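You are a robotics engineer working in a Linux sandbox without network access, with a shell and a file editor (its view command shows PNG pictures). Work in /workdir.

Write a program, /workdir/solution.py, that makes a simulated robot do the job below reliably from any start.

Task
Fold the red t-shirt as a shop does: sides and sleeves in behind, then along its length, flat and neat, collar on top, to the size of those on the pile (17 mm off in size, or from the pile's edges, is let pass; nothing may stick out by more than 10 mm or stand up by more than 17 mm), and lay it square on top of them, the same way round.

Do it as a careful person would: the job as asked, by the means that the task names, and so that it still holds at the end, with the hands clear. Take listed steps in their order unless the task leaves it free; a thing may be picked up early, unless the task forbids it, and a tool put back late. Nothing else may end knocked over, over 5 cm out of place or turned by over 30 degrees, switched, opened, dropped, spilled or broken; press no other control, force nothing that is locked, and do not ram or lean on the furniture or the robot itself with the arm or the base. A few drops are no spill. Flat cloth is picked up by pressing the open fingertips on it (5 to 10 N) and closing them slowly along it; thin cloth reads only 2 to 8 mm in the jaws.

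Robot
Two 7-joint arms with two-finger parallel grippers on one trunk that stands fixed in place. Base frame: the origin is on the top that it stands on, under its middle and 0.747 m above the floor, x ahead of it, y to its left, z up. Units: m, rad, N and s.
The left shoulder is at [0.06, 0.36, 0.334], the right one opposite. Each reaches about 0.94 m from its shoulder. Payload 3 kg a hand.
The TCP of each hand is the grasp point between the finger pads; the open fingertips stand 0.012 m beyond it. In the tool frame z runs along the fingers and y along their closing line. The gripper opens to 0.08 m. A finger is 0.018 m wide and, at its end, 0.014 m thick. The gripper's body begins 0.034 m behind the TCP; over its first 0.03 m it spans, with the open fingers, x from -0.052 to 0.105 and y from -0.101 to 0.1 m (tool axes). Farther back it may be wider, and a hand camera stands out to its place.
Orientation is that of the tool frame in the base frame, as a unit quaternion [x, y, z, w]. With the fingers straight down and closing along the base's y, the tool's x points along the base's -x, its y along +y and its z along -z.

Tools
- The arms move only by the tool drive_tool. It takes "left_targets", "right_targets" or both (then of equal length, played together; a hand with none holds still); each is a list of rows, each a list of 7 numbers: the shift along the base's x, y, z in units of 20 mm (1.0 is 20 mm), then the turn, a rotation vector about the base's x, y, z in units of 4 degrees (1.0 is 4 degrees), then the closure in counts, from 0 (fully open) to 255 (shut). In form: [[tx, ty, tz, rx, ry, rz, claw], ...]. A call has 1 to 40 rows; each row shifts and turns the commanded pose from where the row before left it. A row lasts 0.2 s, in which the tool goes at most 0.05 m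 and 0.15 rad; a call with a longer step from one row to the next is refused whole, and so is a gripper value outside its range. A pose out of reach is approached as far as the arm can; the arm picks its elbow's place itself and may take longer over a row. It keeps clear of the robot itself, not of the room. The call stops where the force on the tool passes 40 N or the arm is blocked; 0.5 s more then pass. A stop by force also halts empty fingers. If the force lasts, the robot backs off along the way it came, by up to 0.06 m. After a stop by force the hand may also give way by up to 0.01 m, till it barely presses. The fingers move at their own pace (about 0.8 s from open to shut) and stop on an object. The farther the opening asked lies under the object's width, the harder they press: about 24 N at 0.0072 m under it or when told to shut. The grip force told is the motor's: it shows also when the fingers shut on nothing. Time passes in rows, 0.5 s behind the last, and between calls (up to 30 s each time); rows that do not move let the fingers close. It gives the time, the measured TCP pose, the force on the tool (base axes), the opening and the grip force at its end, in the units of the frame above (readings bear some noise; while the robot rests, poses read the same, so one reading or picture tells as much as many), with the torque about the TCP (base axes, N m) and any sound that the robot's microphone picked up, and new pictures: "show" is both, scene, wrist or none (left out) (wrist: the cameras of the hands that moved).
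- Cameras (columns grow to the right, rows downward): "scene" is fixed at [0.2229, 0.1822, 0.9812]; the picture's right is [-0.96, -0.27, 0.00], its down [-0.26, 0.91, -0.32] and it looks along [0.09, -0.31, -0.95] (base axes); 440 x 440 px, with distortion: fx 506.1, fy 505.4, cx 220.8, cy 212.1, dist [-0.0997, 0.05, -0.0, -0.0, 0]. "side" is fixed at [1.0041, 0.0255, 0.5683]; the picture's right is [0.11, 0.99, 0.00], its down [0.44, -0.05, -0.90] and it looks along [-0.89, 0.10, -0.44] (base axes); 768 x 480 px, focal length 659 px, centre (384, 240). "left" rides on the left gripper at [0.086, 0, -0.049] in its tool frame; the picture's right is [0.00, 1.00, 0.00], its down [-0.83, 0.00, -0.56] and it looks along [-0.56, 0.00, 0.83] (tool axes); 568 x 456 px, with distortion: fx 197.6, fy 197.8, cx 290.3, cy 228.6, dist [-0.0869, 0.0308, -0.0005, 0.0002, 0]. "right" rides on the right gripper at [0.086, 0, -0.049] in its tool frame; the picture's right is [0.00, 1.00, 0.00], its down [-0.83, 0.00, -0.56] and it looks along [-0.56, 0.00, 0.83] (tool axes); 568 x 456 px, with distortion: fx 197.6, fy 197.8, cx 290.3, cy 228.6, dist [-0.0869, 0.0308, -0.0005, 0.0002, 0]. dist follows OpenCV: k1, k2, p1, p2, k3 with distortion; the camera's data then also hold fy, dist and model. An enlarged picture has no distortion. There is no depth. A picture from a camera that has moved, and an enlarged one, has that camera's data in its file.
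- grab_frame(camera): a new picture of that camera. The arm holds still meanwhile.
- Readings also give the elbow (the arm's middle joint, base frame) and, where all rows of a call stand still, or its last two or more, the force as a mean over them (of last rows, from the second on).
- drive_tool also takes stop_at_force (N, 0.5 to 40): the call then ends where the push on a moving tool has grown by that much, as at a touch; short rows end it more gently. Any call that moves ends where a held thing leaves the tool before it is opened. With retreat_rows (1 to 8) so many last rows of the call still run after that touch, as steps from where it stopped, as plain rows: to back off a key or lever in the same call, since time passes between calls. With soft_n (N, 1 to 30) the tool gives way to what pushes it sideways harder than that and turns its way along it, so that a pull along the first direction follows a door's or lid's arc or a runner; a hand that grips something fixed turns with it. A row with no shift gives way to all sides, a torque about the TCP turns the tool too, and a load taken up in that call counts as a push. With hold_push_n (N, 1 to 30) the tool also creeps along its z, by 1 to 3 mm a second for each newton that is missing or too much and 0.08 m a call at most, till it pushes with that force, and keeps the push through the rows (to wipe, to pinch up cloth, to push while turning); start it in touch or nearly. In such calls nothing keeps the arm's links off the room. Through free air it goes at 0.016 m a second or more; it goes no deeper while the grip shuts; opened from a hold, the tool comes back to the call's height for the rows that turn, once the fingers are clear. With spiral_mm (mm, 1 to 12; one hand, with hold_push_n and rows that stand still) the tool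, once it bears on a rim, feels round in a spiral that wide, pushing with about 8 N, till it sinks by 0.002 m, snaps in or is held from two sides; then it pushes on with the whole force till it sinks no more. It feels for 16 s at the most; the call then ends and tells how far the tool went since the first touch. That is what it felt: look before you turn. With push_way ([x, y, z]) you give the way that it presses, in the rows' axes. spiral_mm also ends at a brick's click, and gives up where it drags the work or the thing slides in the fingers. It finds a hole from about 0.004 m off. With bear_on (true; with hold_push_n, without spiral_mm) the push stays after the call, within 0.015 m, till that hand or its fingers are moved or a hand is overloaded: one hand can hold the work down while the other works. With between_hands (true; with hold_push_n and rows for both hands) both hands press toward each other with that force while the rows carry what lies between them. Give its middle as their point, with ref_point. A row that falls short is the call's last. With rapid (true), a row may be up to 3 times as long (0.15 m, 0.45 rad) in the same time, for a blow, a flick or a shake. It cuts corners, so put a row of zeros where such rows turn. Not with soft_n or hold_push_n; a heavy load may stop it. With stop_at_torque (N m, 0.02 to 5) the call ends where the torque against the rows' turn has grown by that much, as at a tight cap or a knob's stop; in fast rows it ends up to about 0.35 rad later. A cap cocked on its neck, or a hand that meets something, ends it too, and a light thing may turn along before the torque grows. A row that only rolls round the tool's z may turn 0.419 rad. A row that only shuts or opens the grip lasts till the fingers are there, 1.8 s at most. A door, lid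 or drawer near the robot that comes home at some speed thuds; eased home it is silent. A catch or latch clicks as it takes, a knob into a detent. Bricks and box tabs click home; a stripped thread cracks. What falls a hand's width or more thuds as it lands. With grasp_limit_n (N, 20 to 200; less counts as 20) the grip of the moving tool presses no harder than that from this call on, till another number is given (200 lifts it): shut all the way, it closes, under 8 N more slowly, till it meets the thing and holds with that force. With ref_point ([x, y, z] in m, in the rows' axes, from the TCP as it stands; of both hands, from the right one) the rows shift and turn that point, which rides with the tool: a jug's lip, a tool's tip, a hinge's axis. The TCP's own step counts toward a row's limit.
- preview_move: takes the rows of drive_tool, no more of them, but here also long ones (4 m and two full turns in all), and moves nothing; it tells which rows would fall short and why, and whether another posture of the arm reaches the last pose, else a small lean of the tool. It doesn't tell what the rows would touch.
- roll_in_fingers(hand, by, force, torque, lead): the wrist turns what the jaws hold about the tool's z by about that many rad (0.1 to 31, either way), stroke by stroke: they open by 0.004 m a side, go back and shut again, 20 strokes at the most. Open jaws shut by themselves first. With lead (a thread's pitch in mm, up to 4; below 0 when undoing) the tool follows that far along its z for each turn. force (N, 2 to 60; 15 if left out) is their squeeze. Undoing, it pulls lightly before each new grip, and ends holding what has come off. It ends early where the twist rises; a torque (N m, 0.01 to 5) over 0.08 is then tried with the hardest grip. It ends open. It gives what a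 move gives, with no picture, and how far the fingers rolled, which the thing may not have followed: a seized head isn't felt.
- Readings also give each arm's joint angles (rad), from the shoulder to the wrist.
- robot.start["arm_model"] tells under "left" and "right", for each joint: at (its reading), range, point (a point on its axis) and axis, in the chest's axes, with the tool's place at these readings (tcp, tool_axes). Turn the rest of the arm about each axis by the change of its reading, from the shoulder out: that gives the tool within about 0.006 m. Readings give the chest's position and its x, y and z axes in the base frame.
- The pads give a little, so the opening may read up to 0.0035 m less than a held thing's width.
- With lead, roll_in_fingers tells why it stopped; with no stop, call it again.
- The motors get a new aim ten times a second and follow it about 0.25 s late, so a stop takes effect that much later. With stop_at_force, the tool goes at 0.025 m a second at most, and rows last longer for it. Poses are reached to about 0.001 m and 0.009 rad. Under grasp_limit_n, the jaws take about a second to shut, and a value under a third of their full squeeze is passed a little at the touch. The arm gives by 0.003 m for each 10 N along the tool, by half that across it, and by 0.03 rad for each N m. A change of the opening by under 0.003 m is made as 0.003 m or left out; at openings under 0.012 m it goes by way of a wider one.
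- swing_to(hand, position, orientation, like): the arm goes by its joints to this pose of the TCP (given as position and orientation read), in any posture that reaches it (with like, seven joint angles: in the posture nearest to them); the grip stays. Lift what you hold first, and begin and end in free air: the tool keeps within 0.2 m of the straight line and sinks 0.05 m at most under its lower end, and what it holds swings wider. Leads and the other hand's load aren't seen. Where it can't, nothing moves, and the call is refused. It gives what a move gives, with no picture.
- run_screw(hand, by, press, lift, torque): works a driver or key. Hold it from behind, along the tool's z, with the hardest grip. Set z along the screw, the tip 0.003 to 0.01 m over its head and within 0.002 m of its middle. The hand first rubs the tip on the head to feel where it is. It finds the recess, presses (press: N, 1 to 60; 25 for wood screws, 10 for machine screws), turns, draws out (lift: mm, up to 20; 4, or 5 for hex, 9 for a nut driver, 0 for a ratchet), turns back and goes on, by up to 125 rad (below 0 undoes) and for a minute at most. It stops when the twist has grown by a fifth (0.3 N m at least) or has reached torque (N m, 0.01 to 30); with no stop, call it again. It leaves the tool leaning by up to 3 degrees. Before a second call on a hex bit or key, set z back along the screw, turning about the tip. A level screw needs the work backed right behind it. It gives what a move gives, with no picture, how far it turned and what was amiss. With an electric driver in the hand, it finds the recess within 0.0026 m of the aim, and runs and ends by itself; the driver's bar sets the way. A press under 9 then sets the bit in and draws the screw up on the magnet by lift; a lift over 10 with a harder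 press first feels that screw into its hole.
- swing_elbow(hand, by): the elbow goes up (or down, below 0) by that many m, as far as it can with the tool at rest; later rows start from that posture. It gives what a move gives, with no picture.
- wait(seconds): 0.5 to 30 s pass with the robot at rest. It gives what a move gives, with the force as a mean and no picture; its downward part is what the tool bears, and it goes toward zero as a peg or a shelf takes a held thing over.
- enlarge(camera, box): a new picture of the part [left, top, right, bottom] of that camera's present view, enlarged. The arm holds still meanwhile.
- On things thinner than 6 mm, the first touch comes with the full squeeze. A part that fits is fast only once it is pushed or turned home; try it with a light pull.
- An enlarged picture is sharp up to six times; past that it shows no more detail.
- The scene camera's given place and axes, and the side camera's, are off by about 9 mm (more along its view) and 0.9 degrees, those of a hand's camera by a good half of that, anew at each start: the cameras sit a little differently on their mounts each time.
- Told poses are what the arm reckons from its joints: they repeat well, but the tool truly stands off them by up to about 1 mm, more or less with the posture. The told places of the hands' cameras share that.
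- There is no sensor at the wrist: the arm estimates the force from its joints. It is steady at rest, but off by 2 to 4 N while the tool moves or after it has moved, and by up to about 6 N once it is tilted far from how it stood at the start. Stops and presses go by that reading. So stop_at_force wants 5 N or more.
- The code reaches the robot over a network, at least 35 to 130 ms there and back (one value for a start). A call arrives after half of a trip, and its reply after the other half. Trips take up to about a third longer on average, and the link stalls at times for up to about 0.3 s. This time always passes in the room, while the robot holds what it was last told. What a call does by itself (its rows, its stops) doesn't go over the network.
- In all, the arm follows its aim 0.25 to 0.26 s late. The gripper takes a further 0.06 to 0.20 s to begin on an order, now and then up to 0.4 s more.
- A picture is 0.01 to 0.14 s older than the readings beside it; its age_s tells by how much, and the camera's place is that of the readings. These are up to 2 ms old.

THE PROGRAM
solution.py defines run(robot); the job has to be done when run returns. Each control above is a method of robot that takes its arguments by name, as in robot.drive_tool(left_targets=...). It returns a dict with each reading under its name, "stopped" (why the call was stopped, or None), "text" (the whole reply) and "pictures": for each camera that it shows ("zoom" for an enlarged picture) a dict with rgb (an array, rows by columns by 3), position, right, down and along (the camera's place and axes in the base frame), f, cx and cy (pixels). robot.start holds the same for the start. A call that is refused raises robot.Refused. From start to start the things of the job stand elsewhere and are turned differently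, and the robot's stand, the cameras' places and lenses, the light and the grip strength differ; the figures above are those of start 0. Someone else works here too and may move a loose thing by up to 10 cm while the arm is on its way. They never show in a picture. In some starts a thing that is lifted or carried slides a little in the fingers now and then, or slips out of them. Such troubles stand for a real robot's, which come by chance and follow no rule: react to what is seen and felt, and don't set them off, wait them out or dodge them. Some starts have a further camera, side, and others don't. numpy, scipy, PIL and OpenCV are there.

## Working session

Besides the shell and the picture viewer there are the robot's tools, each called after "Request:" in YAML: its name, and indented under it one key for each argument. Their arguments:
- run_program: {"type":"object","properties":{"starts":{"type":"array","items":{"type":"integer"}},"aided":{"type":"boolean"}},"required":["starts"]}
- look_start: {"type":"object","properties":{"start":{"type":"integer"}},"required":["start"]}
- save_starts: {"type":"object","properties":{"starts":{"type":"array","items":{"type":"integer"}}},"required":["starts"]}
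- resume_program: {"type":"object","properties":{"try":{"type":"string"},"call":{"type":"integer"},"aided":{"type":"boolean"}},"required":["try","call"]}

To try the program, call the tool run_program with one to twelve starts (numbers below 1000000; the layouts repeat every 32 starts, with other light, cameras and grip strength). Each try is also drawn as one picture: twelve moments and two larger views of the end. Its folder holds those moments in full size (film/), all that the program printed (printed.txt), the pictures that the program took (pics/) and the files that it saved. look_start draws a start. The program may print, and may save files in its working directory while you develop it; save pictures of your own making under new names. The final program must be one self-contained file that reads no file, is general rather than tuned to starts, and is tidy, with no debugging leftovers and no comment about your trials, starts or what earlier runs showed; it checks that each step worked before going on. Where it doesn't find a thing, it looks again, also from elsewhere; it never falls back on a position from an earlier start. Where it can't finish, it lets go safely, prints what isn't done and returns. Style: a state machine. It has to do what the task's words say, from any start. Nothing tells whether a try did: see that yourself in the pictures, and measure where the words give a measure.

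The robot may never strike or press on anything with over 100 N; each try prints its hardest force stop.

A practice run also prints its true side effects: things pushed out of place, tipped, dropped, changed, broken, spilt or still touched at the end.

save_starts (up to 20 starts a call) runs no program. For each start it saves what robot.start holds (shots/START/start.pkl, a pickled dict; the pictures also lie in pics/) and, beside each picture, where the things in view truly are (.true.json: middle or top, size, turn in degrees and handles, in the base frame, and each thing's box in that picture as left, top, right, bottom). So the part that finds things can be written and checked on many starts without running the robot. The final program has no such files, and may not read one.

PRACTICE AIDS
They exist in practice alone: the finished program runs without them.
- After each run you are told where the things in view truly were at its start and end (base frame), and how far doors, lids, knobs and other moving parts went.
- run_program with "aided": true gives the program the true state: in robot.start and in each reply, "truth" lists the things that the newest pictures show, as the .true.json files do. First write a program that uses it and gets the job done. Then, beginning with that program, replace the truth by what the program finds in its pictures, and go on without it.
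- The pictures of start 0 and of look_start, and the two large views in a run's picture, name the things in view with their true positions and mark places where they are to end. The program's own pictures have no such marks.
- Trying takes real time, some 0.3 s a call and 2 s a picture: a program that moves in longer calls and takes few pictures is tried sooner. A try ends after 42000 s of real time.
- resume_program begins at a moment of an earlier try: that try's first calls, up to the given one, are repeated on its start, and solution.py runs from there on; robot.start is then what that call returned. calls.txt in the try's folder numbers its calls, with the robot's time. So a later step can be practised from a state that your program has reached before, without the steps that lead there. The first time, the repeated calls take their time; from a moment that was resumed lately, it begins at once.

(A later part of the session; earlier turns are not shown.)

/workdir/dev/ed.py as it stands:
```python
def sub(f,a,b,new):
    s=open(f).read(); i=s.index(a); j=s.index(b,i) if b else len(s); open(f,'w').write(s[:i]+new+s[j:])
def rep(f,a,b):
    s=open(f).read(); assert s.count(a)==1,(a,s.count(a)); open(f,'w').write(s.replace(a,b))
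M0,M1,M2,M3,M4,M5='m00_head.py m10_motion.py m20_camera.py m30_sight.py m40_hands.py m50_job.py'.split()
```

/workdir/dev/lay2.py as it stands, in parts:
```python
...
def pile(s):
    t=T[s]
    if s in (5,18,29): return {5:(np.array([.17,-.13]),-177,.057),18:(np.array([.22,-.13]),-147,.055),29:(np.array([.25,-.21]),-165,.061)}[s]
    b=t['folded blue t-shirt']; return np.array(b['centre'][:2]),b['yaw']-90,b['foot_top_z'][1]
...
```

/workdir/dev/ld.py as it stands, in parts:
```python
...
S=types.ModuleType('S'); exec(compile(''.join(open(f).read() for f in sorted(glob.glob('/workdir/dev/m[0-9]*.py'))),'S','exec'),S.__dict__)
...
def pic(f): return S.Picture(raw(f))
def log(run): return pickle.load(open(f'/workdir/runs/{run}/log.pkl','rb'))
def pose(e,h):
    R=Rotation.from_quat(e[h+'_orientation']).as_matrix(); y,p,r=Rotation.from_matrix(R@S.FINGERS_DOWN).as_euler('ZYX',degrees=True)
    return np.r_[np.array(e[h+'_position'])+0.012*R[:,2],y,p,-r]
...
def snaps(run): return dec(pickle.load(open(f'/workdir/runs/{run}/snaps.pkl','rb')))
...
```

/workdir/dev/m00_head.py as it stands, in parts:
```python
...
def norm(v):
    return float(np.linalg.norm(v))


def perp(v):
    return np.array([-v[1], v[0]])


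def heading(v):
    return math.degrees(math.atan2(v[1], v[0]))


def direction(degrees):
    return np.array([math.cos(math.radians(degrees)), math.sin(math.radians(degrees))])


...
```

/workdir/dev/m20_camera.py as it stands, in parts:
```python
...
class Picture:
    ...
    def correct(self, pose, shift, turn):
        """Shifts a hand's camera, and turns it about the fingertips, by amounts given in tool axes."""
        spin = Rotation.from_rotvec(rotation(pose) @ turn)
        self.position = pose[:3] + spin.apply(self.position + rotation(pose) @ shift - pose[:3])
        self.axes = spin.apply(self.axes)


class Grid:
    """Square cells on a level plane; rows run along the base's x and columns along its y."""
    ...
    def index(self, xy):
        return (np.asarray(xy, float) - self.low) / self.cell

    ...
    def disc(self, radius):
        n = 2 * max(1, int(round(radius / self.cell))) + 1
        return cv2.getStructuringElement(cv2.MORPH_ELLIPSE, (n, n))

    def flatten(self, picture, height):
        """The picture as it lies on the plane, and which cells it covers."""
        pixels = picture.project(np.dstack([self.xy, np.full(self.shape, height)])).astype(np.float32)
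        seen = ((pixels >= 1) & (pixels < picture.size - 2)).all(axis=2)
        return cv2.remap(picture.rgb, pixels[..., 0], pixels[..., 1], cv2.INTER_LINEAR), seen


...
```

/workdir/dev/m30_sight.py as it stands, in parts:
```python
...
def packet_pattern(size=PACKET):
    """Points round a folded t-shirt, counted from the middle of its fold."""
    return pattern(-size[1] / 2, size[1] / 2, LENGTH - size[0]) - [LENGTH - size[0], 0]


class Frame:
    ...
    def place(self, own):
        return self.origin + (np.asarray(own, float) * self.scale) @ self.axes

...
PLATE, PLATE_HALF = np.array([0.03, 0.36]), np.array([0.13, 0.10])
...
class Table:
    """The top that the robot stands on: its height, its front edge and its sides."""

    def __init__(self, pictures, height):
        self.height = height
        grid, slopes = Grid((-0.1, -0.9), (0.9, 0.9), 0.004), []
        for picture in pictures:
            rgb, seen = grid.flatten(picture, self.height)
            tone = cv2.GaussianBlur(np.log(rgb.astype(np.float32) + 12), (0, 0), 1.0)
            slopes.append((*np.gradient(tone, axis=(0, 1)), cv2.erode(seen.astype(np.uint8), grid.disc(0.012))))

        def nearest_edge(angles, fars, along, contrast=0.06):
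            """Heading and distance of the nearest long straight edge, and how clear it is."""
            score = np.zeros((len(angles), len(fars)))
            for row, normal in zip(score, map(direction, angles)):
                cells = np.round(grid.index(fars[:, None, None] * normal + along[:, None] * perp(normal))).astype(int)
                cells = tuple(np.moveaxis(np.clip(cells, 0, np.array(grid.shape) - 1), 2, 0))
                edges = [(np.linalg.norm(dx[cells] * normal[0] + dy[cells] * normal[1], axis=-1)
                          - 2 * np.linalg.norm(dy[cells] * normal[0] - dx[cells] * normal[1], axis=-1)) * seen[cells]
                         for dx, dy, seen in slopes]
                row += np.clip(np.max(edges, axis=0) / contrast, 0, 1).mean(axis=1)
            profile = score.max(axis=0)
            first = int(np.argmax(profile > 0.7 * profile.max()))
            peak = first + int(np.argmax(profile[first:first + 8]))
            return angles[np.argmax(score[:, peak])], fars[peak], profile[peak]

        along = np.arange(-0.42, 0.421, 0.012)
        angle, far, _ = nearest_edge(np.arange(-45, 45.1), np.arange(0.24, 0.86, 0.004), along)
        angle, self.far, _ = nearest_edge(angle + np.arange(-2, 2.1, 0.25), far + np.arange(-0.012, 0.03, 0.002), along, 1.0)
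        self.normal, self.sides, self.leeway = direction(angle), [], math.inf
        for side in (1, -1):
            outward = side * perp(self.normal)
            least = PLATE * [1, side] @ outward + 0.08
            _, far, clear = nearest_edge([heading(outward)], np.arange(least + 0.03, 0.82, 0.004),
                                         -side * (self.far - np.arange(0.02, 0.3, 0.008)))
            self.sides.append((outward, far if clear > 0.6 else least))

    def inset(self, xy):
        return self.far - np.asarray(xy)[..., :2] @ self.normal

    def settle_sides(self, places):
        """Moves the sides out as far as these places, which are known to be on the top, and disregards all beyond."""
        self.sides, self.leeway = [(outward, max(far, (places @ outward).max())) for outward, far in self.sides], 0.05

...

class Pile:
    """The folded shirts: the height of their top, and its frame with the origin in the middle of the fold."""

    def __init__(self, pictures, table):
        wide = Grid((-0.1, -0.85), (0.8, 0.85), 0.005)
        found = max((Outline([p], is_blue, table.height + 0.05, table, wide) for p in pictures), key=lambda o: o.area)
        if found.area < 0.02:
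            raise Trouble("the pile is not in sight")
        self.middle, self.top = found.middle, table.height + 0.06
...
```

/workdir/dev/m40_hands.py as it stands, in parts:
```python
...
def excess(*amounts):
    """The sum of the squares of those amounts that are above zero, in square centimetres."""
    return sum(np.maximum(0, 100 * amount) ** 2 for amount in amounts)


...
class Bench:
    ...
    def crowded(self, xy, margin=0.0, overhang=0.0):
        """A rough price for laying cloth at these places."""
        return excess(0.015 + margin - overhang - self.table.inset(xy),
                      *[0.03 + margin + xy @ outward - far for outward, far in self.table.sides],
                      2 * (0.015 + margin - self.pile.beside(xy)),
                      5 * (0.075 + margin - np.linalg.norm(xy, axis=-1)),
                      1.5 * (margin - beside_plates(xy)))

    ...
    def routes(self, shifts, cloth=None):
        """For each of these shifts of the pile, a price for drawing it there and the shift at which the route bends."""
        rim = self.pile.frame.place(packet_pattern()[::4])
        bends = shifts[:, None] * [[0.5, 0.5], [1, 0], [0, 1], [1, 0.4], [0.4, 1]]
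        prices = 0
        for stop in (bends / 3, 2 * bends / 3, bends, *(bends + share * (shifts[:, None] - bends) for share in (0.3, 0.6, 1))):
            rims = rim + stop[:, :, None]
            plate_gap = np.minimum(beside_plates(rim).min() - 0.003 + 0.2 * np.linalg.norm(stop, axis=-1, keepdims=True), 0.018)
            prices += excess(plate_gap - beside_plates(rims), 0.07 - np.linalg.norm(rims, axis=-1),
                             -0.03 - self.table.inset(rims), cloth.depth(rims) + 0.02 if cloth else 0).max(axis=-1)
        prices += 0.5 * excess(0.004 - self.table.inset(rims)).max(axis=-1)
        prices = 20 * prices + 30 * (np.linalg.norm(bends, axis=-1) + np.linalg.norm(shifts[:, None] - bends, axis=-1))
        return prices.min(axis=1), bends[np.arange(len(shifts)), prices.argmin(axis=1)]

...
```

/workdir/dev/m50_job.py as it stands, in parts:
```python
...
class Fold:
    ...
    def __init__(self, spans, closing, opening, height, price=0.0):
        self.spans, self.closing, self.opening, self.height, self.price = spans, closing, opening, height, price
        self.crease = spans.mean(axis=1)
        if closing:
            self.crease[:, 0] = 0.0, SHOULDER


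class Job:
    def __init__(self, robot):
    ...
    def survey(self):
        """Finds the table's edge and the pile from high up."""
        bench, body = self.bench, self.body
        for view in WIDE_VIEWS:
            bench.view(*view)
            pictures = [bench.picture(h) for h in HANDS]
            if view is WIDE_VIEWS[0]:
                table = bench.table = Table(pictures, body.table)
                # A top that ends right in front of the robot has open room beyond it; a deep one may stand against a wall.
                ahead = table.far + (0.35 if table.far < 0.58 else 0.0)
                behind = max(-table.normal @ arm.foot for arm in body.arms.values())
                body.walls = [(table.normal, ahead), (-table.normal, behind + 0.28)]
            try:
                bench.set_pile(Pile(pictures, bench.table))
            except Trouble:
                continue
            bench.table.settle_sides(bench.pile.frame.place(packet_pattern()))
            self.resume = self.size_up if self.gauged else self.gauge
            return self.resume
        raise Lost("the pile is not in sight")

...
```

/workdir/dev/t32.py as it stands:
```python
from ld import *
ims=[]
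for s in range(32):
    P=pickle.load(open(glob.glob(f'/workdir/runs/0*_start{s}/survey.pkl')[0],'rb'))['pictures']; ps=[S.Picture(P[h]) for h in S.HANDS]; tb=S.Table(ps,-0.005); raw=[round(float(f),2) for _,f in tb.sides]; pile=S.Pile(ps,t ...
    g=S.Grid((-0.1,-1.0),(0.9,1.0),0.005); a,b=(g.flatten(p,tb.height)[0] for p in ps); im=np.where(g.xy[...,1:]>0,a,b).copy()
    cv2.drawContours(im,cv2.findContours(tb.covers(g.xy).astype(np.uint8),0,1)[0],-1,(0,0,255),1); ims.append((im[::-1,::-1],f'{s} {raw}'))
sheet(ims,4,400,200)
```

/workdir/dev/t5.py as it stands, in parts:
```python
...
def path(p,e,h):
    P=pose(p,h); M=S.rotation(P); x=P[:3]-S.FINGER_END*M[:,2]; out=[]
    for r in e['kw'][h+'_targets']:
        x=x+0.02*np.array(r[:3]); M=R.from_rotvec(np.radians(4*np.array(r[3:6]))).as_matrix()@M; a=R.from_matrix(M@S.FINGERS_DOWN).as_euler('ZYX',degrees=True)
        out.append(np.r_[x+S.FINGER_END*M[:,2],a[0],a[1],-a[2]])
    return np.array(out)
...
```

View /workdir/v/a.png

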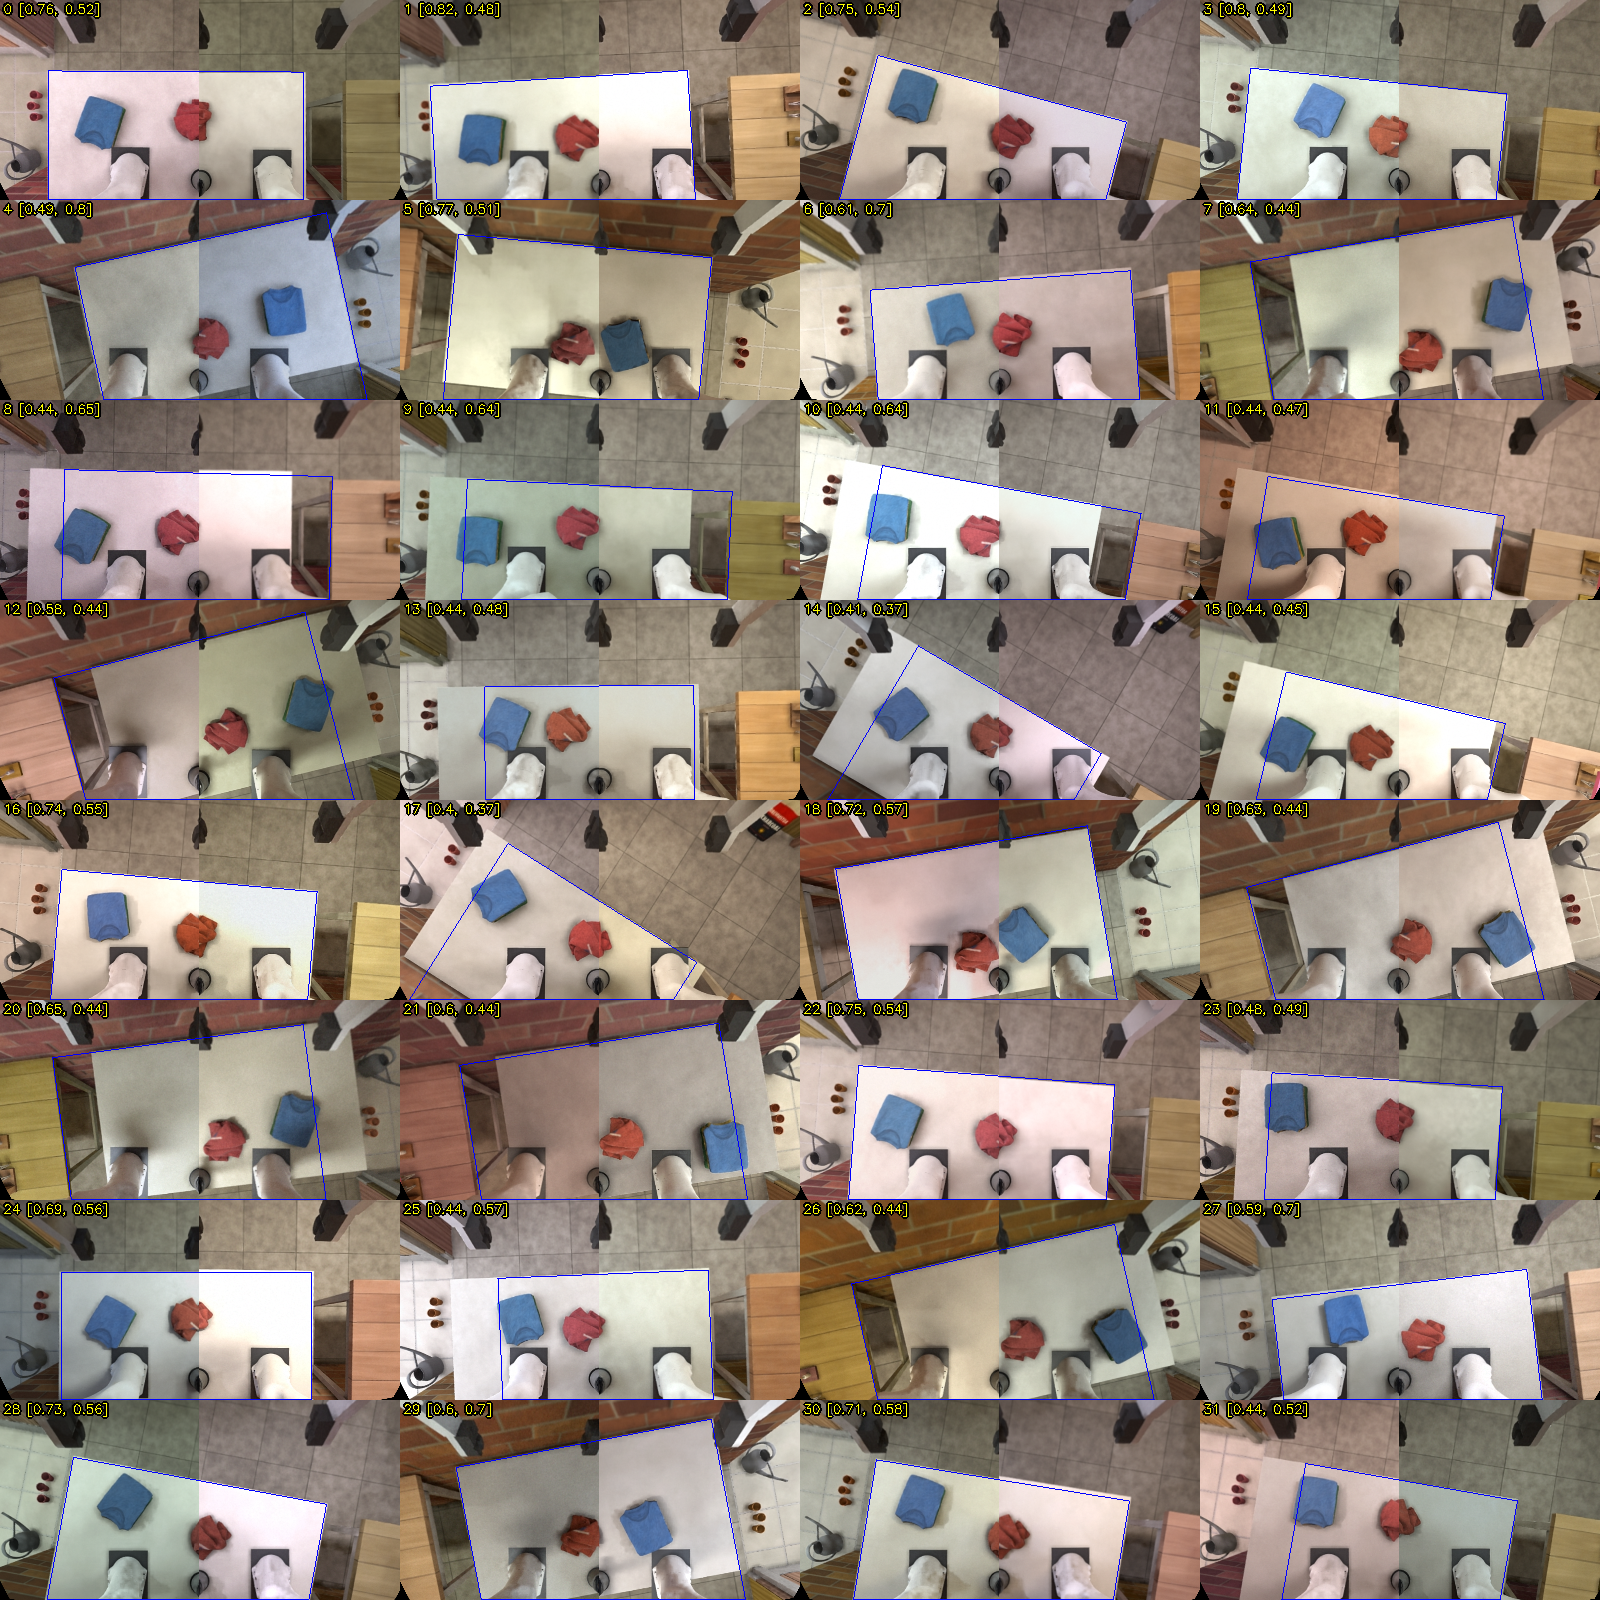

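```bash
cd /workdir/dev; python3 - <<'E'
from ed import *
sub(M3,'    def __init__(self, pictures, height):\n        self.height = height\n        grid, slopes','class Pile:','''    def __init__(self, pictures, height):
        self.height, along = height, np.arange(-0.42, 0.421, 0.012)
        angle, far, _ = self.nearest_edge(pictures, np.arange(-45, 45.1), np.arange(0.24, 0.86, 0.004), along)
        angle, self.far, _ = self.nearest_edge(pictures, angle + np.arange(-2, 2.1, 0.25), far + np.arange(-0.012, 0.03, 0.002),
                                               along, contrast=1.0)
        self.normal, self.sides = direction(angle), []

    def nearest_edge(self, pictures, angles, fars, along, contrast=0.06):
        """Heading and distance of the nearest long straight edge, and how clear it is."""
        grid, slopes = Grid((-0.1, -1.0), (0.9, 1.0), 0.004), []
        for picture in pictures:
            rgb, seen = grid.flatten(picture, self.height)
            tone = cv2.GaussianBlur(np.log(rgb.astype(np.float32) + 12), (0, 0), 1.0)
            slopes.append((*np.gradient(tone, axis=(0, 1)), cv2.erode(seen.astype(np.uint8), grid.disc(0.012))))
        score = np.zeros((len(angles), len(fars)))
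        for row, normal in zip(score, map(direction, angles)):
            cells = np.round(grid.index(fars[:, None, None] * normal + along[:, None] * perp(normal))).astype(int)
            cells = tuple(np.moveaxis(np.clip(cells, 0, np.array(grid.shape) - 1), 2, 0))
            edges = [(np.linalg.norm(dx[cells] * normal[0] + dy[cells] * normal[1], axis=-1)
                      - 2 * np.linalg.norm(dy[cells] * normal[0] - dx[cells] * normal[1], axis=-1)) * seen[cells]
                     for dx, dy, seen in slopes]
            row += np.clip(np.max(edges, axis=0) / contrast, 0, 1).mean(axis=1)
        profile = score.max(axis=0)
        first = int(np.argmax(profile >= 0.7 * profile.max()))
        peak = first + int(np.argmax(profile[first:first + 8]))
        return angles[np.argmax(score[:, peak])], fars[peak], profile[peak]

    def find_sides(self, pictures, places):
        """Finds the sides, which lie beyond the arms' plates and beyond these places."""
        for side in (1, -1):
            outward = side * perp(self.normal)
            least = max(PLATE * [1, side] @ outward + 0.04, (places @ outward).max())
            _, far, clear = self.nearest_edge(pictures, [heading(outward)], least + np.arange(0, 0.5, 0.004),
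                                              -side * (self.far - np.arange(0.02, 0.3, 0.008)), contrast=0.03)
            self.sides.append((outward, far if clear > 0.5 else least + 0.03))

    def inset(self, xy):
        return self.far - np.asarray(xy)[..., :2] @ self.normal

    def beyond_sides(self, xy):
        return np.max([xy @ outward - far for outward, far in self.sides], axis=0, initial=-1.0)

    def covers(self, xy):
        return (self.inset(xy) > 0.002) & (self.beyond_sides(xy) < 0.04)


''')
rep(M5,'bench.table.settle_sides(bench.pile.frame.place(packet_pattern()))','bench.table.find_sides(pictures, bench.pile.frame.place(packet_pattern()))')
rep(M4,'''        return excess(0.015 + margin - overhang - self.table.inset(xy),
                      *[0.03 + margin + xy @ outward - far for outward, far in self.table.sides],
''','''        return excess(0.015 + margin - overhang - self.table.inset(xy), 0.03 + margin + self.table.beyond_sides(xy),
''')
rep(M4,'prices += 0.5 * excess(0.004 - self.table.inset(rims)).max(axis=-1)','prices += 0.5 * excess(0.004 - self.table.inset(rims), self.table.beyond_sides(rims)).max(axis=-1)')
rep('t32.py',"raw=[round(float(f),2) for _,f in tb.sides]; pile=S.Pile(ps,tb); tb.settle_sides(pile.frame.place(S.packet_pattern())); tb.leeway=0","pile=S.Pile(ps,tb); tb.find_sides(ps,pile.frame.place(S.packet_pattern())); raw=[round(float(f),2) for _,f in tb.sides]; print(s,raw,round(sum(raw),2),end=' | ')")
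E
python3 t32.py; cat > t33.py <<'E'
from ld import *
for d in sorted(glob.glob('../runs/07[3-9]_start*')+glob.glob('../runs/08*_start*')):
    run=os.path.basename(d)
    try: sn=snaps(run); k=min(k for k in sn if sn[k]['state']=='size_up'); L=log(run); b=sn[k]['bench']
    except Exception: continue
    if not os.path.exists(f'{d}/p{k+1:03d}_left.pkl'): continue
    ps=[pic(f'{d}/p{k+1+i:03d}_{h}.pkl') for i,h in enumerate(S.HANDS)]
    for p,h in zip(ps,S.HANDS): p.correct(pose(L[k-1],h),b['camera_shifts'][h],b['camera_turns'][h])
    tb=S.Table(ps,b['table'].height); pile=S.Pile(ps,tb); tb.find_sides(ps,pile.frame.place(S.packet_pattern())); raw=[round(float(f),2) for _,f in tb.sides]; print(int(run[9:])%32,raw,round(sum(raw),2),end=' | ')
E
echo; python3 t33.py
```

```text
0 [0.75, 0.52] 1.27 | 1 [0.83, 0.47] 1.3 | 2 [0.62, 0.54] 1.16 | 3 [0.79, 0.49] 1.28 | 4 [0.49, 0.8] 1.29 | 5 [0.77, 0.5] 1.27 | 6 [0.61, 0.69] 1.3 | 7 [0.44, 0.87] 1.31 | 8 [0.86, 0.44] 1.3 | 9 [0.87, 0.44] 1.31 | 10 [0.71, 0.42] 1.13 | 11 [0.89, 0.43] 1.32 | 12 [0.38, 0.76] 1.14 | 13 [0.8, 0.48] 1.28 | 14 [0.87, 0.42] 1.29 | 15 [0.89, 0.42] 1.31 | 16 [0.73, 0.55] 1.28 | 17 [0.88, 0.36] 1.24 | 18 [0.72, 0.57] 1.29 | 19 [0.43, 0.88] 1.31 | 20 [0.45, 0.84] 1.29 | 21 [0.41, 0.9] 1.31 | 22 [0.75, 0.54] 1.29 | 23 [0.69, 0.5] 1.19 | 24 [0.69, 0.56] 1.25 | 25 [0.73, 0.56] 1.29 | 26 [0.42, 0.76] 1.18 | 27 [0.59, 0.7] 1.29 | 28 [0.73, 0.56] 1.29 | 29 [0.6, 0.7] 1.3 | 30 [0.7, 0.58] 1.28 | 31 [0.58, 0.51] 1.09 | 
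5 [0.79, 0.5] 1.29 | 6 [0.61, 0.69] 1.3 | 11 [0.88, 0.43] 1.31 | 14 [0.88, 0.41] 1.29 | 15 [0.89, 0.42] 1.31 | 17 [0.87, 0.36] 1.23 | 5 [0.79, 0.5] 1.29 | 6 [0.61, 0.69] 1.3 | 11 [0.88, 0.43] 1.31 | 14 [0.88, 0.41] 1.29 | 15 [0.89, 0.42] 1.31 | 17 [0.87, 0.36] 1.23 | 5 [0.79, 0.5] 1.29 | 7 [0.43, 0.85] 1.28 | 11 [0.88, 0.43] 1.31 | 13 [0.8, 0.49] 1.29 | 15 [0.89, 0.46] 1.35 | 17 [0.87, 0.36] 1.23 | 18 [0.72, 0.57] 1.29 | 21 [0.41, 0.88] 1.29 | 25 [0.73, 0.56] 1.29 | 27 [0.59, 0.7] 1.29 | 28 [0.73, 0.56] 1.29 | 1 [0.83, 0.46] 1.29 | 3 [0.8, 0.49] 1.29 | 7 [0.44, 0.85] 1.29 | 10 [0.85, 0.44] 1.29 | 12 [0.38, 0.91] 1.29 | 16 [0.74, 0.55] 1.29 | 17 [0.87, 0.36] 1.23 | 20 [0.46, 0.84] 1.3 | 22 [0.75, 0.54] 1.29 | 26 [0.42, 0.88] 1.3 | 29 [0.6, 0.69] 1.29 | 30 [0.7, 0.58] 1.28 | 
```

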